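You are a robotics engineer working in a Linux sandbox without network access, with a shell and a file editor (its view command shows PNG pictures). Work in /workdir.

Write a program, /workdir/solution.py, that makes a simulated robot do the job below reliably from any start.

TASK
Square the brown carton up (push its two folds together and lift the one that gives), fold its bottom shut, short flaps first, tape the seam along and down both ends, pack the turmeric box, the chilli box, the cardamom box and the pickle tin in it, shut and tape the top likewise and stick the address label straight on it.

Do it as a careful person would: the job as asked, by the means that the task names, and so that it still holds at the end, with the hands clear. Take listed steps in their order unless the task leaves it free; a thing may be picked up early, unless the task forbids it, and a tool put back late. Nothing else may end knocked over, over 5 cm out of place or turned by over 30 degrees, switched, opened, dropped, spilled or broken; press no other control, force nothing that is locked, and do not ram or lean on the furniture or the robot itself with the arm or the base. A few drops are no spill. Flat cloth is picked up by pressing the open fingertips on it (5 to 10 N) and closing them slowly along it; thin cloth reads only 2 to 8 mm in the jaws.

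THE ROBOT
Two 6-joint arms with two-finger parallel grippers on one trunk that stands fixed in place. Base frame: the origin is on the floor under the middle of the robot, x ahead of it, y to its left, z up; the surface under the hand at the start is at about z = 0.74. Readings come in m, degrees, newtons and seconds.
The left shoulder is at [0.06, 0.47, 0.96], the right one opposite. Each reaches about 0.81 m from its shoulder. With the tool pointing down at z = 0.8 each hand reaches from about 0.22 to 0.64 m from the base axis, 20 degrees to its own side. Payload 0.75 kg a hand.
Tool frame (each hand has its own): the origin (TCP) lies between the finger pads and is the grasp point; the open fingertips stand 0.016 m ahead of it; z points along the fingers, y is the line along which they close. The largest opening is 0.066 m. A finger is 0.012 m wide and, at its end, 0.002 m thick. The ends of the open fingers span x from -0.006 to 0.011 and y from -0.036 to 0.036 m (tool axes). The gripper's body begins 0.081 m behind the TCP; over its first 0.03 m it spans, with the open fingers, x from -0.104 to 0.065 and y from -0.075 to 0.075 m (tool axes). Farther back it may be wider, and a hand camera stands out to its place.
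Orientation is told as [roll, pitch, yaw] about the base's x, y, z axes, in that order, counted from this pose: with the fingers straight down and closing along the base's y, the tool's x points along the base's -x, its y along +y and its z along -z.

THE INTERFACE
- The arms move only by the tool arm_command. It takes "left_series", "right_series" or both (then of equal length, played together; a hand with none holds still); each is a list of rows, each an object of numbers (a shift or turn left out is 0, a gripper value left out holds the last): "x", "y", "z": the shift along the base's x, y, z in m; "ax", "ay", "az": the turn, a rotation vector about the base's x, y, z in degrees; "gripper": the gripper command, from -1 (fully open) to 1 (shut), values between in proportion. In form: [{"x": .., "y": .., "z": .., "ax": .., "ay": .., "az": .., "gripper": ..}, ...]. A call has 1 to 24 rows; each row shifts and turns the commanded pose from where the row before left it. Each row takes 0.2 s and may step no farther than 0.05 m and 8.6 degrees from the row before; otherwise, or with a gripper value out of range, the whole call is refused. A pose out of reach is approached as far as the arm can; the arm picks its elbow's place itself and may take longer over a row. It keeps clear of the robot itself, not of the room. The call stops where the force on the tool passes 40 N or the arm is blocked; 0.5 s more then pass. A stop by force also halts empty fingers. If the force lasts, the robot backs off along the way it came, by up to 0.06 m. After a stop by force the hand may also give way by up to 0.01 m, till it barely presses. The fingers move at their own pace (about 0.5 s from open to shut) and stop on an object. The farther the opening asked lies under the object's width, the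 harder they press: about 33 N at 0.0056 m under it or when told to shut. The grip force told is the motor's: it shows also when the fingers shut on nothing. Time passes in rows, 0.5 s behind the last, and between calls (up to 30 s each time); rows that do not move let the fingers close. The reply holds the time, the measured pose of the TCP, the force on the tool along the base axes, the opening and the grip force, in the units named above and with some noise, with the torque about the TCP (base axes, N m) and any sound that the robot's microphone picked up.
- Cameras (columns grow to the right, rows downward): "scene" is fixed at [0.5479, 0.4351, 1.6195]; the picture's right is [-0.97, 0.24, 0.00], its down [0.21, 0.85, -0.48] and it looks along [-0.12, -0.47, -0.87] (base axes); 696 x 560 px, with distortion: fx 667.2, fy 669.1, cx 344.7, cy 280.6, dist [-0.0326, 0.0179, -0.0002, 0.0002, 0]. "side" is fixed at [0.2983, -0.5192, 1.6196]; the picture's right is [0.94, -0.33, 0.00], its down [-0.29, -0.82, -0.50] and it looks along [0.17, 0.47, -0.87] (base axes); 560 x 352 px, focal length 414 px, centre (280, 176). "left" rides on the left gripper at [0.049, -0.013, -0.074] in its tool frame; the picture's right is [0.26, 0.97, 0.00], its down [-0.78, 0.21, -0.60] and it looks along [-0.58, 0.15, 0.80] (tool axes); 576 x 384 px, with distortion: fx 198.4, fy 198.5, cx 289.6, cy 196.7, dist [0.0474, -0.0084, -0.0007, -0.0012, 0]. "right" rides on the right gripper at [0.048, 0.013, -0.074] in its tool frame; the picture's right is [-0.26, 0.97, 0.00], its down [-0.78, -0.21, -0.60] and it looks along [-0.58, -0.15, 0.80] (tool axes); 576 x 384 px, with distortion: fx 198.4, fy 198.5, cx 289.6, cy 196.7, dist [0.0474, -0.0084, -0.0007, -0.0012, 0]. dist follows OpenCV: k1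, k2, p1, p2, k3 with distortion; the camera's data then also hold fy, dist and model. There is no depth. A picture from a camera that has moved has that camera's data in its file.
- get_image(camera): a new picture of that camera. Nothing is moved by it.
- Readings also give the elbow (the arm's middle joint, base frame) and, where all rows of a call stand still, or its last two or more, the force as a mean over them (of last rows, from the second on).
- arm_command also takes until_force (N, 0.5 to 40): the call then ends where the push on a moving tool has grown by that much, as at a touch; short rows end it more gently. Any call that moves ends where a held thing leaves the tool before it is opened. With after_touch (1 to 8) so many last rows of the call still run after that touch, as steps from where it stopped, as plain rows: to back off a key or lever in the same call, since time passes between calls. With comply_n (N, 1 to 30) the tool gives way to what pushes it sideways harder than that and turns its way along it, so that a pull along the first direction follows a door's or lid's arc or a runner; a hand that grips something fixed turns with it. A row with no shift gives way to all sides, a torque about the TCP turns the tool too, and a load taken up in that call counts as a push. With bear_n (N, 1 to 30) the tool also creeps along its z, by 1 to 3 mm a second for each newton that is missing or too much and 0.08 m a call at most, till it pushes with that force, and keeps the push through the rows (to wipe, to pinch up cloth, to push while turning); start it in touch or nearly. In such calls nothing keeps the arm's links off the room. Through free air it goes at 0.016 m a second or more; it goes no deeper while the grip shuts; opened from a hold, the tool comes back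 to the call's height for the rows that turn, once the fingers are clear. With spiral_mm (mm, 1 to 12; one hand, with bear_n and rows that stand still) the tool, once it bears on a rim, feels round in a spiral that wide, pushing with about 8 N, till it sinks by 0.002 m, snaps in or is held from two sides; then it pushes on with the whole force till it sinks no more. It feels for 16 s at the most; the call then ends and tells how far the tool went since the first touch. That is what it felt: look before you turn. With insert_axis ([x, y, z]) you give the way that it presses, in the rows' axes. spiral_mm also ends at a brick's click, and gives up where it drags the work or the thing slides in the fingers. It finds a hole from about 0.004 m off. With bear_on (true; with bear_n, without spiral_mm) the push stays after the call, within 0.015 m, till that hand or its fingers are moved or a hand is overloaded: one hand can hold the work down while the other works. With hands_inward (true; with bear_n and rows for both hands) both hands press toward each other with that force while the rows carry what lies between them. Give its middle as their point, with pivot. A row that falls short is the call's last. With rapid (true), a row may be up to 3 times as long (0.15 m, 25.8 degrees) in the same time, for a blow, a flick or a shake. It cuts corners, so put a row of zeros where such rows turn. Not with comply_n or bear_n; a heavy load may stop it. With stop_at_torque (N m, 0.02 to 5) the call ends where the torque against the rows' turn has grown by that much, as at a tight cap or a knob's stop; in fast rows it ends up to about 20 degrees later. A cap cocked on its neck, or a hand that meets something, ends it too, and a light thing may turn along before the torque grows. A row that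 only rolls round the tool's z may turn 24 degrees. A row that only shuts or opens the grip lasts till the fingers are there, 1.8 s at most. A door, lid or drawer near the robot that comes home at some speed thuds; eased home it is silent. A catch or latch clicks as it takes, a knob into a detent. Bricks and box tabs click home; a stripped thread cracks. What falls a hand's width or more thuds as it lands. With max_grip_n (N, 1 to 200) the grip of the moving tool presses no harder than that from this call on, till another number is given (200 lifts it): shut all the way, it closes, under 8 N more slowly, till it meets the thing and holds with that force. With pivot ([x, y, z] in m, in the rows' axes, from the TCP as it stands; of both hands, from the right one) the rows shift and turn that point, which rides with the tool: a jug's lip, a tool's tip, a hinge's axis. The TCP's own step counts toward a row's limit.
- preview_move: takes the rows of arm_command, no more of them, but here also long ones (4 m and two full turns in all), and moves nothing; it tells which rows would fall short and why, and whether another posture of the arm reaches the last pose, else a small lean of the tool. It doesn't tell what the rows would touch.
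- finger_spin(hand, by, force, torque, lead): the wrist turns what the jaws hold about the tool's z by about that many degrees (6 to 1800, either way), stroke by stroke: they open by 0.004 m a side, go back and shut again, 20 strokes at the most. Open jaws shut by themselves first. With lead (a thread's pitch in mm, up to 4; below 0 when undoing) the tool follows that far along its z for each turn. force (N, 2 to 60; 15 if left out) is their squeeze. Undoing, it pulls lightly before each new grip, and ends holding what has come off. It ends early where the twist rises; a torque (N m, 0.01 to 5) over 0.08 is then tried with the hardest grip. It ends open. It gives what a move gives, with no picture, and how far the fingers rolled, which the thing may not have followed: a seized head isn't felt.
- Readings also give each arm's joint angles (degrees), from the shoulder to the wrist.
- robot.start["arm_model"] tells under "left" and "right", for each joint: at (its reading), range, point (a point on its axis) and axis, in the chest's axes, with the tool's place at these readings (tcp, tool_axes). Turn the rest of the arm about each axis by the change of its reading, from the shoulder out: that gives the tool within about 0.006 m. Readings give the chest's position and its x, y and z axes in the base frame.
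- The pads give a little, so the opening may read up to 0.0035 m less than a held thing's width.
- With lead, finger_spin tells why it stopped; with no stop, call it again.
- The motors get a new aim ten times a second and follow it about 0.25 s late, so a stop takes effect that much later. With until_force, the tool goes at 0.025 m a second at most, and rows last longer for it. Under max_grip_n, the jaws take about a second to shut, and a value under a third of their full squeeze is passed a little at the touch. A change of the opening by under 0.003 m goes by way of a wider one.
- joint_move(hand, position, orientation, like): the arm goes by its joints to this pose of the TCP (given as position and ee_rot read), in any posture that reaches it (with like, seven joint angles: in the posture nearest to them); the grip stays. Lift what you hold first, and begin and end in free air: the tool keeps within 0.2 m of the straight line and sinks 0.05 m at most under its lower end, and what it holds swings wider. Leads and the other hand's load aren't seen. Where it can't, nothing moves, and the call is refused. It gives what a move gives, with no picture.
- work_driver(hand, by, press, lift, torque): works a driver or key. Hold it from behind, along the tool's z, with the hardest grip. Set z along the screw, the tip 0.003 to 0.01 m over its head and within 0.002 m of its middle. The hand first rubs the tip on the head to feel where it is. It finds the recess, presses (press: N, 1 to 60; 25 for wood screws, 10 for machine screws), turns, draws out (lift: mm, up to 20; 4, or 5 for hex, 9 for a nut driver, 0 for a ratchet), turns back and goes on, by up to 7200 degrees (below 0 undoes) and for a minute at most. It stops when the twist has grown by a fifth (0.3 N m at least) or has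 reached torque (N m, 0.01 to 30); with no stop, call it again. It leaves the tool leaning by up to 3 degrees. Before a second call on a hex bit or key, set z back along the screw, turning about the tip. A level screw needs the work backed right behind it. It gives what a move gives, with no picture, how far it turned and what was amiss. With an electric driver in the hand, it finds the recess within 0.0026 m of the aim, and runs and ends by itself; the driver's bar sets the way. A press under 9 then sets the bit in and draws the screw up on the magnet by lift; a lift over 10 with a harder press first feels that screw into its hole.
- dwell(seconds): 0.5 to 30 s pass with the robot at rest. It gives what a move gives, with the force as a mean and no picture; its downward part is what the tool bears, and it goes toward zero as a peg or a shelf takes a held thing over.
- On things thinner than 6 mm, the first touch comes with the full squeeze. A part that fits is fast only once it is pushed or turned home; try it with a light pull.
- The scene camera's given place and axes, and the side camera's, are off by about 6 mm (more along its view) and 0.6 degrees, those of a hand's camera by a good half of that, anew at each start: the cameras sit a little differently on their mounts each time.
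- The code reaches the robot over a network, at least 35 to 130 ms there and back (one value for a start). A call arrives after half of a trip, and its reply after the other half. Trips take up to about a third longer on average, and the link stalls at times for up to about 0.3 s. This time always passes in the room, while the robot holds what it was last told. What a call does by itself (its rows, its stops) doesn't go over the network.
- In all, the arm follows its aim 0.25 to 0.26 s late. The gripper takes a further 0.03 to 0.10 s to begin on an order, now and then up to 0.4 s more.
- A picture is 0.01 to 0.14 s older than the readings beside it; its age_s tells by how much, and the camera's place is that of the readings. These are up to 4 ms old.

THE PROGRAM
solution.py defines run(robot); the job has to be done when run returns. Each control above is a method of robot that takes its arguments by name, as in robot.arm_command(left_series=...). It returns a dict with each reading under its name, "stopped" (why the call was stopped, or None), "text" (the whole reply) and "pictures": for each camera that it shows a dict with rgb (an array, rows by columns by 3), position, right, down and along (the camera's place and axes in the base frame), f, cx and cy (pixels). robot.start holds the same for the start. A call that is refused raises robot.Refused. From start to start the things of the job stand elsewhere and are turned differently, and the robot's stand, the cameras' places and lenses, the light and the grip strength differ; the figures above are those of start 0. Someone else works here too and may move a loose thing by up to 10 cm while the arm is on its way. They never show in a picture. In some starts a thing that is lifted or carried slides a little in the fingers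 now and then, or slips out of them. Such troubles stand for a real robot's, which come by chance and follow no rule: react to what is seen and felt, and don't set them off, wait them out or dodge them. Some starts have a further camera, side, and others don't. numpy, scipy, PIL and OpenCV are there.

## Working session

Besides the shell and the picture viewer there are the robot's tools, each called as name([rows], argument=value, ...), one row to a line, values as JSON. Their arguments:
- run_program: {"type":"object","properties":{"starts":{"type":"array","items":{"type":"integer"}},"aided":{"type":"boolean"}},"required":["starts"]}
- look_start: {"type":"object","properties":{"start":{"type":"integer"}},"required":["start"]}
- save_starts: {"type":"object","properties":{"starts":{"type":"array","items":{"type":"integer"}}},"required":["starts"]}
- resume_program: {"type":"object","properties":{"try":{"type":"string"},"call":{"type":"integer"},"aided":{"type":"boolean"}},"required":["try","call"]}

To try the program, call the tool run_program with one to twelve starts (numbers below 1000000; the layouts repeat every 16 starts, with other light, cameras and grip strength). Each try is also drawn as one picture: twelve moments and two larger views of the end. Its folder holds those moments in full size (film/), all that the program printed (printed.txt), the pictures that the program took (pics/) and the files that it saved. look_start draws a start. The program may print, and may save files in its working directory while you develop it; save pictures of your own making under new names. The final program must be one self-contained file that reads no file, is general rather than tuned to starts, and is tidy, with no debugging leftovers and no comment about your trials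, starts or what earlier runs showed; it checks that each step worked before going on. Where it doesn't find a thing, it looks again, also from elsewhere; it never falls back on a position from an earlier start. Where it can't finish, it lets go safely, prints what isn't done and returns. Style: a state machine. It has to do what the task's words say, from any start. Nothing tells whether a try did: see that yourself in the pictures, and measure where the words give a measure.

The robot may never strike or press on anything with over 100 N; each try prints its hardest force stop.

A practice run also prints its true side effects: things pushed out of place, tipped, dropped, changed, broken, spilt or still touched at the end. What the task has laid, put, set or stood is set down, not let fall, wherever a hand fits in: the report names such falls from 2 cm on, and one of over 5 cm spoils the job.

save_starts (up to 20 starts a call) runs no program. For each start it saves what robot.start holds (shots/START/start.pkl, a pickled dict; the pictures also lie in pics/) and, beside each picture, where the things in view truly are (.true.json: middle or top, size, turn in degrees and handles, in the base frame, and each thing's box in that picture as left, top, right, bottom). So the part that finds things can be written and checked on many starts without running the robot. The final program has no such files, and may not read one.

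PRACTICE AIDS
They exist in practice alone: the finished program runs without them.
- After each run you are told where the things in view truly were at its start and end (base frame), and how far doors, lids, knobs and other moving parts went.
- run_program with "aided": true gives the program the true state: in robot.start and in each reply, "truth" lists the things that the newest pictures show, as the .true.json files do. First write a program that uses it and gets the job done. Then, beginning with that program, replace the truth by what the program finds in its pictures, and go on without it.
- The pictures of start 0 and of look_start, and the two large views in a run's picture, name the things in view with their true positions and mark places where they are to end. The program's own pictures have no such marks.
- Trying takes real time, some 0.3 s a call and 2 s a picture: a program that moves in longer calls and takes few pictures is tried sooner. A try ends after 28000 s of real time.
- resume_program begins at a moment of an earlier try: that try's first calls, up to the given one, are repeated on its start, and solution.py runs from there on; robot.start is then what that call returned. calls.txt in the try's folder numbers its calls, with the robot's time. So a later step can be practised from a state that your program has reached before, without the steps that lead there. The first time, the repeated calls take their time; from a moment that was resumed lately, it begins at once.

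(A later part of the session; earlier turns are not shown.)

```bash
cd /workdir && sed -n 330,560p src/60_job.py; cat src/70_states.py
```

```text
                   + [goal(last + UP * 0.05, new.along, 50, 180), goal(last, new.along, 45, 180),
                      goal(last, new.along, 45, 180, 0.02)])
        pairs = self.reach_both(plan)
        self.move_both(pairs[1:2], step=0.006)
        self.move_both(pairs[2:-2], step=0.012)
        self.things["carton"] = new
        self.move_both(pairs[-2:], step=0.006)
        self.body.move(self.left.back(0.04), self.right.back(0.04))
        self.see("carton")


# ---------------------------------------------------------------- the tape

class TapeWork(Bench):
    """Taking the tape gun, drawing it along the seam and putting it back."""
    HANGING = vec(10, -10, 105, -70, 70, 80), vec(0, -15, 115, -70, -30, 70)  # postures with its nose down

    @staticmethod
    def wrist_for_gun(q):
        return q[4] > 0 and q[5] > 0

    def gun_grips(self, gun):
        """Ways down to the gun's handle, and up again with its nose trailing on the table."""
        for aside in range(0, 25, 4):
            nose, place = heading(gun.yaw + aside), gun.frame.at(gun.GRIP)
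            inwards = (self.right.shoulder - place) * vec(1, 1, 0)
            inwards -= unit(inwards) * 0.35
            path = [Goal(place + inwards * a / 50 + UP * (0.195 * sin(a) - 0.022 * (1 - cos(a))),
                         about_z(a / 3) @ tool_axes(-nose * sin(a) - UP * cos(a), nose)) for a in (0, 15, 30, 50)]
            yield [Goal(place + UP * 0.07, path[0].axes, 0.05)] + path + [Goal(path[-1].place + UP * 0.06)]

    def take_gun(self):
        body, arm, gun = self.body, self.right, self.things["gun"]
        arm.point = NONE
        path = self.reach_one("gun", arm, partial(self.gun_grips, gun), fitting=self.wrist_for_gun)
        body.move(right=path[1], step=0.012)
        body.move(right=Goal(opening=0))
        if not 0.015 < arm.width < 0.03:
            raise Trouble("the tape gun is not in the jaws")
        self.gun_home = self.gun_home or replace(gun)
        jaws = gun.in_jaws(np.zeros(6))
        arm.hold(self.things.pop("gun"), gun.WEIGHT / 2, [(*jaws.at(ball[:3]), ball[3]) for ball in gun.BALLS])
        body.move(right=path[2:], step=0.02)
        arm.weight = gun.WEIGHT
        for q in self.HANGING:
            body.swing(arm, q)

    def put_gun_back(self):
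        body, arm = self.body, self.right
        for q in self.HANGING[::-1] if arm.aim[4] < 0 else ():
            body.swing(arm, q)
        arm.point = NONE
        chosen = body.choose(arm, self.gun_grips(self.gun_home), "carton", self.wrist_for_gun)
        if not chosen:
            raise Trouble("the tape gun's place is out of reach")
        path, q = chosen
        body.swing(arm, plan_lines({arm: path}, {arm: q})[-1][arm][0])
        body.correct(arm)
        body.move(right=[goal.shifted(UP * 0.01) for goal in path[-2:0:-1]], step=0.015)
        arm.hold(None)
        self.things["gun"], self.gun_home = self.gun_home, None
        body.move(right=path[1], step=0.004)
        body.move(right=Goal(opening=0.05))
        body.move(right=path[0], step=0.02)
        arm.point = FINGERTIP

    def see_gun_in_hand(self):
        """The gun's frame in tool axes."""
        gun, hand = self.right.held, self.right.hand
        found = fit(lambda values: gun.solids(hand.carrying(gun.in_jaws(values))), np.zeros(6),
                    (0.006, 0.001, 0.004, 1, 6, 1), self.eyes.look(*self.arms), (0.02, 0.015, 0.01, 0.005, 0.003))
        if found.support < 0.25 or self.right.width < 0.015:
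            raise Trouble("the tape gun does not sit in the jaws")
        return gun.in_jaws(found.values)

    def draw_tape(self):
        """Roll up the right end, along the seam and down the left end, and cut; the left hand makes way."""
        body, c, jaws = self.body, self.carton, self.see_gun_in_hand()
        self.right.point = jaws.at(Gun.ROLLER)

        def roller(along, up, lean, push_along=0.0, push_up=0.0):
            nose = -UP * cos(lean) - c.along * sin(lean)
            axes = np.column_stack([nose, np.cross(-c.across, nose), -c.across])
            return Goal(c.at(along, 0, up), axes @ jaws.axes.T, None, c.along * push_along + UP * push_up)

        def strokes():
            return ([roller(-0.165, -0.04, -8), roller(-0.136, -0.04, -8, 6), roller(-0.136, -0.008, -8, 6, 1),
                     roller(-0.134, 0.014, -8, 5, 1), roller(-0.125, 0.03, -8, 2), roller(-0.108, 0.03, -8),
                     roller(-0.106, 0.018, -8), roller(-0.1, 0.018, -8, 1, -7)],
                    [roller(-0.01, 0.018, -8, 1, -7), roller(0.09, 0.018, 0, 1, -7)],
                    [roller(0.124, 0.018, 5, 2, -7), roller(0.14, 0.02, 12, 2), roller(0.17, 0.02, 25),
                     roller(0.17, 0.004, 50), roller(0.152, -0.006, 52), roller(0.136, -0.008, 52, -6, -2),
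                     roller(0.136, -0.032, 52, -6, -3)],
                    [roller(0.14, -0.036, 38), roller(0.16, -0.05, 14), roller(0.19, -0.055, 14), roller(0.195, 0.06, 20)])
        self.reach_one("carton", self.right, lambda: [sum(strokes(), [])])
        rising, along, falling, cutting = strokes()
        body.move(right=rising[1:5], step=0.005)
        body.move(right=rising[5:], step=0.005)
        if self.right.now.place[2] < c.rim + 0.006:
            raise Trouble("the roller slid off the edge")
        body.move(right=along[0], step=0.008)
        on = Goal(c.at(0.075, 0.064, 0.011))
        aside = self.left.first_possible(
            [Goal(c.at(0.085, 0, 0.03)), Goal(c.at(0.1, 0.068, 0.035), leaning(-heading(c.yaw + slant), 63), 0.01),
             on.shifted(UP * 0.009), on.pushing(-UP * 10), Goal(c.at(0.06, 0.064, 0))] for slant in range(48, 75, 4))
        body.move(left=aside[:2])
        body.correct(self.left)
        body.move(left=aside[2:4], step=0.01)
        body.move(right=along[1], step=0.008)
        body.move(right=falling, step=0.006)
        body.move(right=cutting, step=0.012)
        c.flaps[:] = 90
        body.move(left=self.left.back(0.1))
        body.rest(self.left)

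    def tape_gaps(self):
        """Look at both ends and the seam; gives the places that show bare card where the tape belongs."""
        c = self.carton
        for arm in self.arms:
            self.body.approach(arm, [[Goal(c.at(-arm.sign * 0.13, 0, 0.07), leaning(arm.sign * c.along, tilt), WIDE)]
                                     for tilt in (45, 35, 55)])
        views = self.eyes.look(*self.arms)
        if self.update("carton", views) is None or c.flaps[2:].min() < 78:
            raise Trouble("the tape does not hold the flaps")
        top, end = c.STEP + c.BOARD / 2, (c.LENGTH + c.BOARD) / 2
        places = {"the right end": ([(-end, up) for up in np.linspace(-0.028, -0.006, 6)], -c.along),
                  "the left end": ([(end, up) for up in np.linspace(-0.028, -0.006, 6)], c.along),
                  "the seam": ([(along, top) for along in np.linspace(-0.11, 0.11, 18)], UP)}
        gaps = []
        for name, (spots, outwards) in places.items():
            points = np.array([[c.at(along, across, up) for across in (-0.05, -0.01, 0.01, 0.05)] for along, up in spots])
            deeper = np.array([view.deeper_brown(points, outwards) for view in views])
            if np.sum(np.fmax.reduce(deeper) < 0.07) > len(spots) / 6:
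                gaps.append(name)
        return gaps


# ---------------------------------------------------------------- the label

class LabelWork(Bench):
    """Taking the label from the feeder and sticking it on the near top flap."""

    @staticmethod
    def label_grip(middle, yaw, skew, side, back, up):
        """The fingers, nearly level, on the free end of a label that lies flat at `middle`."""
        return Goal(middle - heading(yaw) * (0.043 + back) + UP * up,
                    tool_axes(heading(yaw + skew) * cos(15) - UP * sin(15), heading(yaw + skew + 90 * side)))

    def label_spot(self, along=0.0):
        return self.carton.at(along, -0.041, Carton.STEP + Carton.BOARD / 2)

    def laying(self, hold):
        return [self.label_grip(self.label_spot(), self.carton.yaw - 90, *hold, back, up)
                for back, up in ((-0.011, 0.08), (-0.011, 0.048), (-0.005, 0.03), (-0.002, 0.016))]

    def take_label(self):
        """Gives how the hand holds it."""
        body, arm, feeder = self.body, self.left, self.things["feeder"]

        def plan(hold):
            way = [self.label_grip(feeder.foot + UP * feeder.HEIGHT, feeder.yaw, *hold, back, up)
                   for back, up in ((0.035, 0), (0, 0), (0.015, 0.012), (0.04, 0.07))]
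            return [[way[0]._replace(opening=0.03)] + way[1:]]
        holds = [(skew, side) for skew in (0, -20, 20, -35) for side in (1, -1)]
        rooms = [arm.room_along(plan(hold)[0], self.obstacles("feeder", "table"), 0)
                 if body.choose(arm, [self.laying(hold)], "carton") else -1 for hold in holds]
        hold = holds[np.argmax(np.minimum(rooms, 0.008))]
        towards = heading(bearing(feeder.foot - arm.shoulder))
        self.reach_one("feeder", arm, lambda: [[Goal(feeder.foot + UP * 0.17 - towards * back, leaning(towards, 35), WIDE)]
                                               for back in (0.04, 0.08)])
        path = body.approach(arm, plan(hold), "feeder")
        body.move(left=path[1], step=0.008)
        body.move(left=Goal(opening=0))
        body.move(left=path[2:], step=0.008)
        arm.hold("label", 0.0, (0, 0, 0.075, 0.04))
        return hold

    def see_label(self, root, yaw, spread):
        """Fit the label's shift, droop and turn about a point near its free end."""
        def build(values):
            axes = about_z(yaw + values[4]) @ about_y(values[3])
            return [("paper", Box(root + values[:3] + axes[:, 0] * 0.043, axes, Feeder.LABEL / 2))]
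        return fit(build, np.zeros(5), spread, self.eyes.look(self.right), (0.03, 0.016, 0.008, 0.004))

    def stick_label(self, hold):
        """Lay it down, hold it with the right hand while the left lets go, and press it on; gives how askew it is."""
        body, c = self.body, self.carton

        def dab(along):
            on = Goal(self.label_spot(along), leaning(c.along, 15), 0.05)
            return [on.shifted(UP * 0.015), on, on.pushing(-UP * 8)]
        watching = Goal(self.label_spot(-0.06) + UP * 0.16, leaning(c.along, 35), WIDE)
        body.approach(self.right, [[watching]])
        laying = self.reach_one("carton", self.left, lambda: [self.laying(hold)])
        seen = self.see_label(self.left.now.place, c.yaw - 90, (0.005, 0.005, 0.003, 15, 8))
        if seen.support < 0.3:
            raise Trouble("the label is not in the jaws")
        if seen.sure:
            laying = [Goal(goal.place - seen.values[:3] * vec(1, 1, 0), about_z(-seen.values[4]) @ goal.axes)
                      for goal in laying]
        body.move(left=laying, step=0.005)
        body.approach(self.right, [[dab(-0.03)[0].shifted(UP * 0.03)] + dab(-0.03)])
        body.move(right=dab(-0.03), step=0.008)
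        self.left.hold(None)
        body.move(left=Goal(opening=0.012))
        body.move(left=self.left.by(c.along * 0.04), step=0.004)
        body.move(left=self.left.by(c.along * 0.05 + UP * 0.04))
        lifted = dab(-0.03)[0]
        for along in (-0.048, -0.012, 0.008, 0.028, 0.048):
            body.move(right=[lifted] + dab(along), step=0.01)
            lifted = dab(along)[0]
        body.move(right=[lifted, watching.shifted(-UP * 0.06)])
        body.rest(self.left)
        self.see("carton")
        seen = self.see_label(self.label_spot(0.043), c.yaw - 90, (0.015, 0.015, 0.001, 1, 10))
        return abs(seen.values[4]) if seen.sure else None


# ---------------------------------------------------------------- the states

class Job(GoodsWork, CartonWork, TapeWork, LabelWork):
    """The state machine: each state does one step, checks it and gives the next state."""
    STEPS = ("square the carton", "shut and tape the bottom", "pack the goods", "shut and tape the top",
             "stick the label on straight")

    def __init__(self, robot):
        super().__init__(robot)
        self.done = 0  # of the steps
        self.grip = self.gun_home = None

    def find_things(self):
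        self.survey()
        return self.make_room

    def park(self, goods, keep_out):
        """Put one of the goods where it is not in the way."""
        for good in sorted(goods, key=lambda g: -g.y):
            spots = sorted(self.free_spots(good), key=lambda pair: norm(pair[1].foot - good.foot) / 8 - min(pair[0], 0.035))
            if self.relocate(good, [spot for _, spot in spots if not self.in_the_way(spot, keep_out, 0.028)][:120]):
                return True
        return False

    def make_room(self):
        site, in_the_way = self.squaring_site()
        if in_the_way:
            if not self.park(in_the_way, self.goods_keep_out(site)):
                raise Trouble("the %s cannot be moved out of the way" % in_the_way[0].name)
        elif site is not self.carton:
            self.body.rest(self.left)
            self.drag_flat(site)
        else:
            return self.square_up
        return self.make_room

    def square_up(self):
        self.open_flat()
        self.stand_up()
        return self.place_carton

    def place_carton(self):
        c, place = self.carton, self.work_place
        self.done = max(self.done, 1)
        if norm(c.foot - place.foot) < 0.016 and abs(c.yaw - place.yaw) < 5 and abs(c.corner - 90.5) < 3:
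            return self.shut
        self.shift_carton(place)
        return self.place_carton

    def shut(self):
        self.fold_short_flaps()
        self.fold_long_flaps()
        return self.tape

    def hold_shut(self):
        c = self.carton
        self.body.rest(self.right)
        way = self.reach_one("carton", self.left, lambda: [[Goal(c.at(0.08, 0, up), leaning(-c.along, 42), WIDE)
                                                            for up in (0.06, -0.012)]])
        self.body.move(left=way[1], step=0.008)
        return self.tape

    def tape(self):
        self.take_gun()
        self.draw_tape()
        self.put_gun_back()
        return self.check_tape

    def check_tape(self):
        gaps = self.tape_gaps()
        if gaps:
            print("No tape on %s." % " and ".join(gaps))
            return self.hold_shut
        self.done += 1
        return self.label if self.carton.upright else self.turn

    def turn(self):
        self.turn_over()
        self.body.rest(self.left)
        return self.pack

    def pack(self):
        """The two large boxes go to the left end, the other two goods to the middle."""
        goods, count = sorted(self.goods, key=lambda good: good.y), len(GOODS) - len(self.goods)
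        if not goods:
            self.done = 3
            return self.place_carton
        due = [good for good in goods if good.size.max() > 0.08 and count < 2] or goods
        hold, along = (Hold(28, behind=0.015), 0.057) if count < 2 else (Hold(10), -0.012)
        turned = next(filter(None, (self.packing_grip(good, hold) for good in due)), None)
        if turned:
            self.body.rest(self.left)
            if self.lift_good(self.right, turned, hold):
                self.put_inside(along, (-1) ** count)
        elif not self.hand_over(due, hold):
            keep_out = np.array([(self.carton.x - 0.03, 0.03, self.table.height, 0.05)]), due[0].boxes()
            if not self.park([good for good in goods if good is not due[0] and self.in_the_way(good, keep_out, 0.028)],
                             keep_out):
                raise Trouble("the %s cannot be taken" % due[0].name)
        return self.pack

    def label(self):
        askew = self.stick_label(self.take_label())
        if askew is not None and askew < 8:
            self.done = 5
        self.body.rest(self.right)
        return None

    def let_go(self):
        """Put down what the hands hold, and take them clear."""
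        body = self.body
        for arm in self.arms[::-1]:
            held = arm.held
            if isinstance(held, Thing) and arm.width < 0.012:
                self.things[getattr(held, "name", "gun")] = replace(held, x=arm.hand.place[0], y=arm.hand.place[1])
            elif isinstance(held, Gun):
                away = unit((arm.now.place - self.carton.foot) * vec(1, 1, 0)) * 0.03
                body.move_one(arm, arm.first_possible([[arm.by(away), arm.by(away + UP * 0.1)], [Goal()]]), may_stop=True)
                self.put_gun_back()
            elif isinstance(held, Good):
                body.move_one(arm, arm.first_possible([[arm.by(UP * up)] for up in (0.2, 0.1, 0)]), may_stop=True)
                self.put_down(arm, held)
            arm.hold(None)
            arm.point = FINGERTIP
            body.move_one(arm, Goal(arm.goal.place, None, min(arm.width + 0.02, WIDE)), may_stop=True)
            if np.abs(arm.aim - body.REST).max() > 10:
                body.move_one(arm, arm.first_possible([[arm.back(far)] for far in (0.07, 0.03, 0)]), step=0.015,
                              may_stop=True)
        body.rest(*self.arms)

    def recover(self):
        """Come clear, see how things stand, and go on from there."""
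        self.let_go()
        if not self.things:
            return self.find_things
        self.look_round()
        c = self.carton
        if isinstance(c, Flat):
            return self.make_room
        for good in self.goods:
            if c.upright and c.patch()[1].distance(good.foot + UP * 0.02) < 0:
                del self.things[good.name]
        if self.done == 2:
            return self.pack if c.upright else self.turn
        if self.done == 4:
            return self.label
        return self.check_tape if c.flaps[2:].min() > 78 else self.place_carton


def run(robot):
    job, visits = Job(robot), Counter()
    state = job.find_things
    while state:
        visits[state] += 1
        if visits[state] > (20 if state in (job.make_room, job.pack) else 8):
            break
        try:
            state = state()
        except (Trouble, robot.Refused) as trouble:
            print("Trouble in %s: %s." % (state.__name__, trouble))
            state = job.recover
    if state:
        try:
            job.let_go()
        except (Trouble, robot.Refused) as trouble:
            print("The hands are not clear: %s." % trouble)
    print("Not done: %s." % "; ".join(job.STEPS[job.done:]) if job.done < len(job.STEPS) else "The job is done.")
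```

```bash
cd /workdir/dev && ls && cat shim.py && cat x1.py && cat dry2.py && cat b.sh lg.sh last.sh && cat S.py V.py
```

```text
S.py
V.py
b.sh
c1.py
c2.py
c3.py
c4.py
c5.py
cal.pkl
cam.py
d1.py
dl.sh
dry.py
dry2.py
e1.py
e10.py
e11.py
e12.py
e13.py
e14.py
e15.py
e16.py
e2.py
e3.py
e4.py
e5.py
e6.py
e7.py
e8.py
e9.py
f1.py
f2.py
f3.py
f4.py
f5.py
f6.py
face.py
k1.py
k2.py
k3.py
k4.py
k5.py
k6.py
k7.py
last.sh
lg.sh
lib0.py
lib1.py
mk.sh
mont.py
pnp.pkl
pv.sh
shim.py
t.py
t2.py
tail.py
top16.py
v1.py
x1.py
x2.py
x3.py
x4.py
x5.py
x6.py

# ======================= DEV ONLY
import pickle, base64, json, time, traceback, sys
np.set_printoptions(precision=4, suppress=True, linewidth=170)
LOG = open('log.txt', 'w')
def log(*a): print(*a, file=LOG); LOG.flush()
class Rec:
    def __init__(s, r): s._r = r; s.start = r.start; s.Refused = r.Refused; s.n = 0; s.truth = {}; s.last = r.start
    def __getattr__(s, n):
        def f(**k):
            t0 = s.last.get('t', 0); o = getattr(s._r, n)(**k); s.n += 1
            if 'left_position' in o: s.last = o
            rows = len(k.get('left_series') or k.get('right_series') or [])
            if o.get('stopped') or (rows and o['t'] - t0 < .2 * rows): log('  !!', n, s.n, o.get('t'), str(o.get('stopped'))[:150], '|', '' if o.get('stopped') else o['text'][-350:].replace('\n', ' '))
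            if n == 'joint_move': log('  jm', np.int32(k['like']), np.int32(o[k['hand'] + '_joint angles']), round(o['t'] - t0, 1))
            for kk in o:
                if 'sound' in kk or 'hear' in kk: log('  sound', kk, s.n + CALL0, o[kk])
            for t in o.get('truth') or []: s.truth[t['name']] = t
            if n == 'get_image' and 'DRY' not in globals():
                with open('shots.pkl', 'ab') as fh: pickle.dump(dict(call=s.n + CALL0, camera=k['camera'], pic={a: (cv2.imencode('.png', b)[1] if a == 'rgb' else b) for a, b in o['pictures'][k['camera']].items()}, truth=o.get('truth'), keys=list(o), read={a: b for a, b in s.last.items() if 'joint' in a or 'width' in a or a == 't'}), fh)
            return o
        return f
def show(job, tag=''):
    for a in job.body.arms:
        g, n = a.goal, a.now
        log(' ', tag, a.name[0], n.place.round(3), 'e', np.int32(np.round((n.place - g.place) * 1000)), np.int32(np.round(rotvec(n.axes @ g.axes.T))), 'F', np.int32(a.force), 'q', np.int32(a.reading), 'w', a.width)
def truth(job, *cams):
    r = job.body.robot; r.truth = {}
    for c in cams or ('scene',): r.get_image(camera=c)
    return r.truth
def note(job, tag, *cams):
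    s = ''; th = {}
    if cams and LOOKS:
        th = truth(job, *cams)
        for n in sorted(th):
            if 'now' in th[n] and ('wall' not in n or 'left' in n) and abs(th[n]['now']) > 2: s += ' %s=%d' % (''.join(w[0] for w in n.split()[2:]), th[n]['now'])
        for n in th:
            if n == 'brown carton' or 'tape' in n: s += ' | %s %s y%s t%s' % (n[-6:], th[n].get('centre'), th[n].get('yaw'), th[n].get('tilt'))
    log('*', tag, 'call', job.body.robot.n + CALL0, 't', job.body.time, s); show(job); return th
Job.note = note
LOOKS = True; CALL0 = 0
def checkpoint(job, name):
    r = job.body.robot; job.body.robot = None
    pickle.dump((r.n + CALL0, job, {k: v for k, v in r.last.items() if k not in ('pictures', 'truth')}), open('ck_%s.pkl' % name, 'wb')); job.body.robot = r
    log('== checkpoint', name, 'call', r.n + CALL0, 't', job.body.time)
class _U(pickle.Unpickler):
    def find_class(s, m, n): return globals()[n] if n in globals() and not m.startswith(('numpy', 'builtins', 'collections', 'scipy')) else super().find_class(m, n)
def begin(robot):
    """gives (job, name of the checkpoint resumed or None)"""
    global CALL0
    import io, types
    m = types.ModuleType(__name__); m.__dict__.update(globals()); sys.modules.setdefault(__name__, m); sys.modules[__name__].__dict__.update(globals())
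    robot = Rec(robot)
    if 'left_position' not in robot.start: robot.start = robot.last = robot.dwell(seconds=.5)
    if robot.start['t'] > 1:
        best = min(((_U(io.BytesIO(base64.b64decode(v))).load(), k) for k, v in RESUME.items()), key=lambda a: abs(a[0][1].body.time - robot.start['t']))
        (CALL0, job, _), name = best; job.body.robot = robot; job.body.take(robot.start)
        for a in job.body.arms: a.__dict__ = dict(Arm(a.name).__dict__, **a.__dict__)
        return job, name
    return Job(robot), None
def true_carton(job, upright=False):
    th = note(job, 'see', 'side', 'scene', 'left', 'right'); K = ('', ' back wall', ' left wall', ' right wall'); W = {k: th.get('brown carton' + k) for k in K}
    for cam in ('scene', 'left', 'right'):
      if not (W[''] and W[' back wall']): th = dict(th, **truth(job, cam)); W = {k: th.get('brown carton' + k) for k in W}
    assert W['']['tilt'] > 45 or 'DRY' in globals(), 'carton is flat'
    c = job.carton = job.carton or Carton(.47, -.09, -10, .74, upright)
    if W['']['tilt'] == 0: return
    P = {k: vec(*v['centre']) for k, v in W.items() if v}
    mid = (P[''] + P[' back wall']) / 2 if ' back wall' in P else P[''] + heading(wrap(W['']['yaw'] + 90, 180)) * (-.087 if c.upright else .087)
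    c.x, c.y = mid[:2]; c.yaw = wrap(W['']['yaw'] + 90, 180); c.corner = 90 + wrap(bearing(mid - P['']) - c.yaw, 180)
    log('  carton', mid, c.yaw, c.corner)
Job.see_carton = true_carton
def true_gun_in_hand(job):
    th = note(job, 'gun', 'right'); g = th.get('red tape gun')
    if not g: return
    a = job.right; _, _, tcp, R = a.chain(a.reading + a.offset); G = about_z(g['yaw']) @ about_y(g['tilt']); old = job.gun_in_hand.at(Gun.ROLLER)
    job.gun_in_hand = Gun(R.T @ (vec(*g['handles'][0]) - tcp), R.T @ G); log('  roller', old, job.gun_in_hand.at(Gun.ROLLER))
OFF0 = {'right': vec(-1.1, -0.2, 0.9, 3.5, -2.7, -3.6), 'left': vec(1.5, -0.8, 1.3, -2.1, -3.7, -2.2)}
Job.see_gun_in_hand = true_gun_in_hand
def square(j):
    b=j.body; G=lambda p,R=None,o=None: Goal(None if p is None else vec(*p),R,o)
    X=0.446; yA=0.035; RL=lambda a: leaning(-LEFT,a)
    b.move(left=[G([.313,yA+0.012,0.86],RL(0),.05),G([.313,yA+0.012,0.79])])
    b.correct(j.left)
    b.move(left=[G([.313,yA+0.012,0.75]),G([.313,yA+0.2,0.75]),G([.313,yA+0.18,0.83]),G([X,yA+0.012,0.81],RL(8)),G([X,yA+0.012,0.75]),G([X,yA+0.2,0.75]),G([X-.015,yA+0.016,0.79],RL(18))],step=.02)
    j.flat=Flat(.436,-.205,0,.74); j.square_up()
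def where(j,tag,*cams):
    th=truth(j,*cams) if cams else {}; c=j.carton; M=np.array([c.along,c.across,UP]); r=j.right; g=th.get('red tape gun'); x=''
    if g and g.get('handles'):
        h=M@(vec(*g['handles'][0])-c.at(0,0,0)); d=M@(vec(*g['centre'])-c.at(0,0,0))-h; l=np.degrees(np.arctan2(-d[0],-d[2]))-10.3
        x='true lean %.0f s %.3f t %.3f z %.3f'%(l,h[0]-.236*sin(l)+.0325*cos(l),h[1]+d[1]*2.5,h[2]-.236*cos(l)-.0325*sin(l))
    log('*',tag,j.body.robot.n+CALL0,'cmd',(M@(r.goal.place-c.at(0,0,0))).round(3),'kin',(M@(r.now.place-c.at(0,0,0))).round(3),x,'w',r.width,'F',np.int32(M@r.force),'q',np.int32(r.reading))
Job.where=where
SIZES={'turmeric box':(.09,.05,.034),'chilli box':(.09,.05,.034),'cardamom box':(.075,.045,.03),'pickle tin':(.056,.056,.042)}
def see_goods(j):
    if 'DRY' in globals() and (j.goods or j.packed): return
    th=truth(j,'scene')
    for n in SIZES:
        if n in th:
            t=th[n]; log('   ',n,t['centre'],t['yaw'],t['tilt'])
            if n not in j.packed: j.goods[n]=Good(n,SIZES[n],*t['centre'][:2],t['yaw'],.74)
Job.see_goods=see_goods; Job.see_good_from=lambda j,a,g:g; Job.on_table=lambda j,x,y: x>.31 and y<.33
def see_feeder(j): j.feeder=Feeder(.566,.165,0,.74)
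Job.see_feeder=see_feeder; Body.heard=''
def pack(j):
    while len(j.packed)<4: j.pack()
    j.body.rest(j.right); j.see_goods(); j.note('packed','side')
def label(j):
    true_carton(j); j.take_label(); j.stick_label(); log(j.note('done','scene','side').get('address label'))
def back(j):
    j.put_gun_back(); j.body.rest(j.right); j.note('free','scene','side')
def flip(j):
    true_carton(j); j.carton.flaps[:]=90; j.turn_over(.44,-.22,0); j.note('flipped','scene','side')
def run(robot):
    j,ck=begin(robot); ck=ck and ck.split('@')[0]
    if not ck:
        for a in j.body.arms: a.offset=OFF0[a.name]; j.body.start_afresh(a)
        j.gun=Gun(vec(.366,-.539,.769),about_z(10))
    def place(j): true_carton(j); j.shift_carton(.415,-.185,27); true_carton(j)
    steps=[('stood',square),('placed',place),('short',Job.fold_short_flaps),('held',Job.fold_long_flaps),('gun',Job.take_gun),('cut',Job.tape),('back',back),('flip',flip),('packed',pack),('placed2',place),('short2',Job.fold_short_flaps),('held2',Job.fold_long_flaps),('gun2',Job.take_gun),('cut2',Job.tape),('back2',back),('label',label)]
    j.__dict__.setdefault('goods',{}); j.__dict__.setdefault('packed',[]); see_feeder(j)
    for n,f in steps[[s[0] for s in steps].index(ck)+1 if ck else 0:]:
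        print(n); f(j); j.body.move(right=Goal()); checkpoint(j,n)
import sys,os,pickle,numpy as np,json,glob,types
os.makedirs('/tmp/dry',exist_ok=True); os.chdir('/tmp/dry')
M=types.ModuleType('solution'); sys.modules['solution']=M; exec(compile(open('/workdir/solution.py').read(),'/workdir/solution.py','exec'),M.__dict__)
class Fake:
    class Refused(Exception): pass
    def __init__(s):
        s.start=pickle.load(open('/workdir/shots/%s/start.pkl'%os.environ.get('ST',0),'rb'))
        if sys.argv[1]!='0':
            r,c=sys.argv[1].split(':'); n,_,last=M._U(open(glob.glob(f'/workdir/runs/{r}*/ck_{c}.pkl')[0],'rb')).load(); s.start.update(last); print('resume',sys.argv[1],'call',n)
        s.L=dict(s.start); s.A={h:M.Arm(h) for h in ('left','right')}; s.q={h:np.delete(s.start[h+'_joint angles'],2) for h in s.A}
        for a in s.A.values(): a.point=np.zeros(3); a.LOW=a.LOW-4; a.HIGH=a.HIGH+4
        s.c={h:s.A[h].pose(s.q[h]) for h in s.A}
    def arm_command(s,**k):
        for h,a in s.A.items():
            for r in k.get(h+'_series',[]):
                s.c[h]=M.Goal(s.c[h].place+[r.get(x,0) for x in 'xyz'],M.turn([r.get('a'+x,0) for x in 'xyz'])@s.c[h].axes)
                s.q[h]=min(a.postures(s.c[h]),key=lambda q:abs(q-s.q[h]).sum())
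                if 'gripper' in r: s.L[h+'_gripper_width']=round((1-r['gripper'])*.033,4)
            s.L[h+'_joint angles']=list(np.insert(s.q[h],2,0))
        s.L['t']=round(s.L['t']+.2*len(k.get('left_series') or k.get('right_series'))+.8,1); s.L['stopped']=None
        return dict(s.L)
    def joint_move(s,hand,like,**k):
        s.q[hand]=np.delete(like,2); s.c[hand]=s.A[hand].pose(s.q[hand]); s.L[hand+'_joint angles']=like; s.L['t']+=2; return dict(s.L)
    def dwell(s,**k): return dict(s.L)
    def get_image(s,**k): return {'pictures':s.start.get('pictures'),'truth':json.load(open('/workdir/shots/%s/pics/000_scene.true.json'%os.environ.get('ST',0)))['things']}
M.DRY=True; F=Fake(); M.run(F); print('dry ok, t',F.L['t'])
#!/bin/bash
# b.sh exp [run:checkpoint ...] : builds solution.py = src + shim + exp (+ embedded checkpoints), dry-runs each entry
cd /workdir; X=$1; shift; cat src/*.py dev/shim.py $X > solution.py
python3 - "$@" >> solution.py <<'P'
import sys,glob,base64
print('RESUME =',{a.split(':')[1]+'@'+a.split(':')[0]:base64.b64encode(open(glob.glob('/workdir/runs/'+a.split(':')[0]+'*/ck_'+a.split(':')[1]+'.pkl')[0],'rb').read()).decode() for a in sys.argv[1:] if a!='0'})
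P
[ -n "$NODRY" ] || for a in "${@:-0}"; do python3 dev/dry2.py $a 2>&1 | tail -6; done; date
#!/bin/bash
R=$(/workdir/dev/last.sh); date; echo $R; cat $R/log.txt; ls $R/pics | grep png | sed 's/.png//' | tr '\n' ' '; tail -1 $R/calls.txt
#!/bin/bash
ls -d /workdir/runs/* | tail -${1:-1} | head -1
import os,sys,types,glob
os.makedirs('/tmp/dry',exist_ok=True); _c=os.getcwd(); os.chdir('/tmp/dry')
for _f in sorted(glob.glob('/workdir/src/*.py'))+['/workdir/dev/shim.py']: exec(compile(open(_f).read(),_f,'exec'),globals())
os.chdir(_c)
exec(open('/workdir/dev/S.py').read())
def start_of(s): return pickle.load(open(f'/workdir/shots/{s}/start.pkl','rb'))
def truth_of(s):
    T={}
    for ss in (s,s%16,s%16+16):
        for f in glob.glob(f'/workdir/shots/{ss}/pics/*.true.json'):
            for t in json.load(open(f))['things']: T.setdefault(t['name'],t)
    return T
PAL={'table':(90,90,90),'dark':(0,0,0),'steel':(0,200,200),'card':(170,120,60),'tape':(255,130,0),'red':(255,0,0),'yellow':(255,255,0),'green':(0,255,0),'blue':(0,0,255)}
def classes(v,kinds=('table','steel','dark','card','tape','red','yellow','green','blue')):
    o=np.full(v.rgb.shape,200.,np.float32)
    for k in kinds: a=v.likeness(k,v.rgb)[...,None]; o=o*(1-a)+a*vec(*PAL[k])
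    return o
def tile(ims,cols,out='/workdir/v/a.png',sc=1):
    ims=[cv2.resize(np.float32(i),None,fx=sc,fy=sc,interpolation=cv2.INTER_AREA) for i in ims]; H=max(i.shape[0] for i in ims);W=max(i.shape[1] for i in ims); M=np.zeros(((len(ims)+cols-1)//cols*H,cols*W,3),np.uint8)
    for k,i in enumerate(ims): M[k//cols*H:k//cols*H+i.shape[0],k%cols*W:k%cols*W+i.shape[1]]=np.clip(i,0,255)
    cv2.imwrite(out,M[:,:,::-1]); print(M.shape)
def draw(v,solids,reach=.004,sc=2,crop=None):
    im=np.uint8(255*(np.clip(cv2.resize(v.rgb,None,fx=sc,fy=sc,interpolation=cv2.INTER_CUBIC),0,255)/255)**.8).copy(); P=v.project(v.outline(solids)[2])
    for p in P: cv2.circle(im,tuple(np.int32((p+.5)*sc)),1,(0,0,255),-1)
    for p in v.find_edges(solids,reach).pixels: cv2.circle(im,tuple(np.int32((p+.5)*sc)),1,(255,0,255),-1)
    if crop and len(P):
        c=(P.min(0)+P.max(0))/2*sc; h=max(np.ptp(P,axis=0).max()*sc/2+15*sc,30); im=cv2.resize(cv2.getRectSubPix(im,(int(2*h),int(2*h)),tuple(map(float,c))),(crop,crop),interpolation=cv2.INTER_AREA)
    elif crop: im=cv2.resize(im,(crop,crop),interpolation=cv2.INTER_AREA)
    return im
def true_things(s):
    T=truth_of(s); o={}
    t=T.get('brown carton')
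    if t: c=vec(*t['centre']); yaw=t['yaw']+90; b=c-heading(yaw+90)*.12
    else: t=T['brown carton left wall']; yaw=wrap(bearing(vec(*t['centre'])-T['brown carton back wall']['centre'])-90); b=vec(*t['centre'])-heading(yaw+90)*.155
    o['flat']=Flat(b[0],b[1],yaw,.74)
    for n in GOODS: t=T[n]; o[n]=Good(*t['centre'][:2],t['yaw'],.74,n)
    t=T['address label']; o['feeder']=Feeder(*t['centre'][:2],t['yaw']+90,.74)
    return o
def shots(run):
    f=open(glob.glob(f'/workdir/runs/{run}')[0]+'/shots.pkl','rb'); o=[]
    while True:
        try: s=_U(f).load()
        except Exception: return o
        s['pic']['rgb']=cv2.imdecode(s['pic']['rgb'],1); o.append(s)
class Data:
    """views of a recorded run"""
    def __init__(d,run):
        d.S=shots(run); d.start=s=int(run.split('start')[1]); d.T={}; f=glob.glob(f'/workdir/runs/{run}/start.pkl')
        class R: start=start_of(0)
        d.body=Body(R,None); d.eyes=Eyes(d.body); d.arms={a.name:a for a in d.body.arms}; d.cams=d.eyes.cameras; d.first=[]; d.views=[]
        for s in d.S:
            d.read(s['read']); v=View(d.cams[s['camera']],s['pic']); v.truth={t['name']:t for t in s['truth'] or []}; v.call=s['call']; v.read=s['read']; d.views.append(v); d.T.update(v.truth)
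    def read(d,r):
        for n,a in d.arms.items(): a.reading=np.delete(np.asarray(r[n+'_joint angles'],float),2); a.width=r[n+'_gripper_width']
def crop(v,p,r,n=160):
    c=v.project(np.array([p]))[0]; h=r*v.focal[0]/max((p-v.place)@v.axes[:,2],.02)
    if not v.holds(c,0) or (p-v.place)@v.axes[:,2]<.02: return None
    return cv2.resize(cv2.getRectSubPix(np.uint8(v.rgb),(int(2*h)+1,)*2,tuple(map(float,c))),(n,n),interpolation=cv2.INTER_CUBIC)
def calibrated(run):
    d=Data(run); O,C,W=pickle.load(open('/workdir/dev/cal.pkl','rb'))[d.start]
    for n in O: d.arms[n].offset=O[n]
    for n in C: d.cams[n].seat=C[n]; d.cams[n].white=W[n]
    for v in d.views+d.first: v.locate()
    return d
```

```bash
cd /workdir; ls runs | tail -20; nproc
```

```text
041_start0
042_start0
043_start0
044_start0
045_start0
046_start0
047_start0
048_start0
050_start0
050_start1
050_start10
050_start11
050_start2
050_start3
050_start4
050_start5
050_start6
050_start7
050_start8
050_start9
2
```

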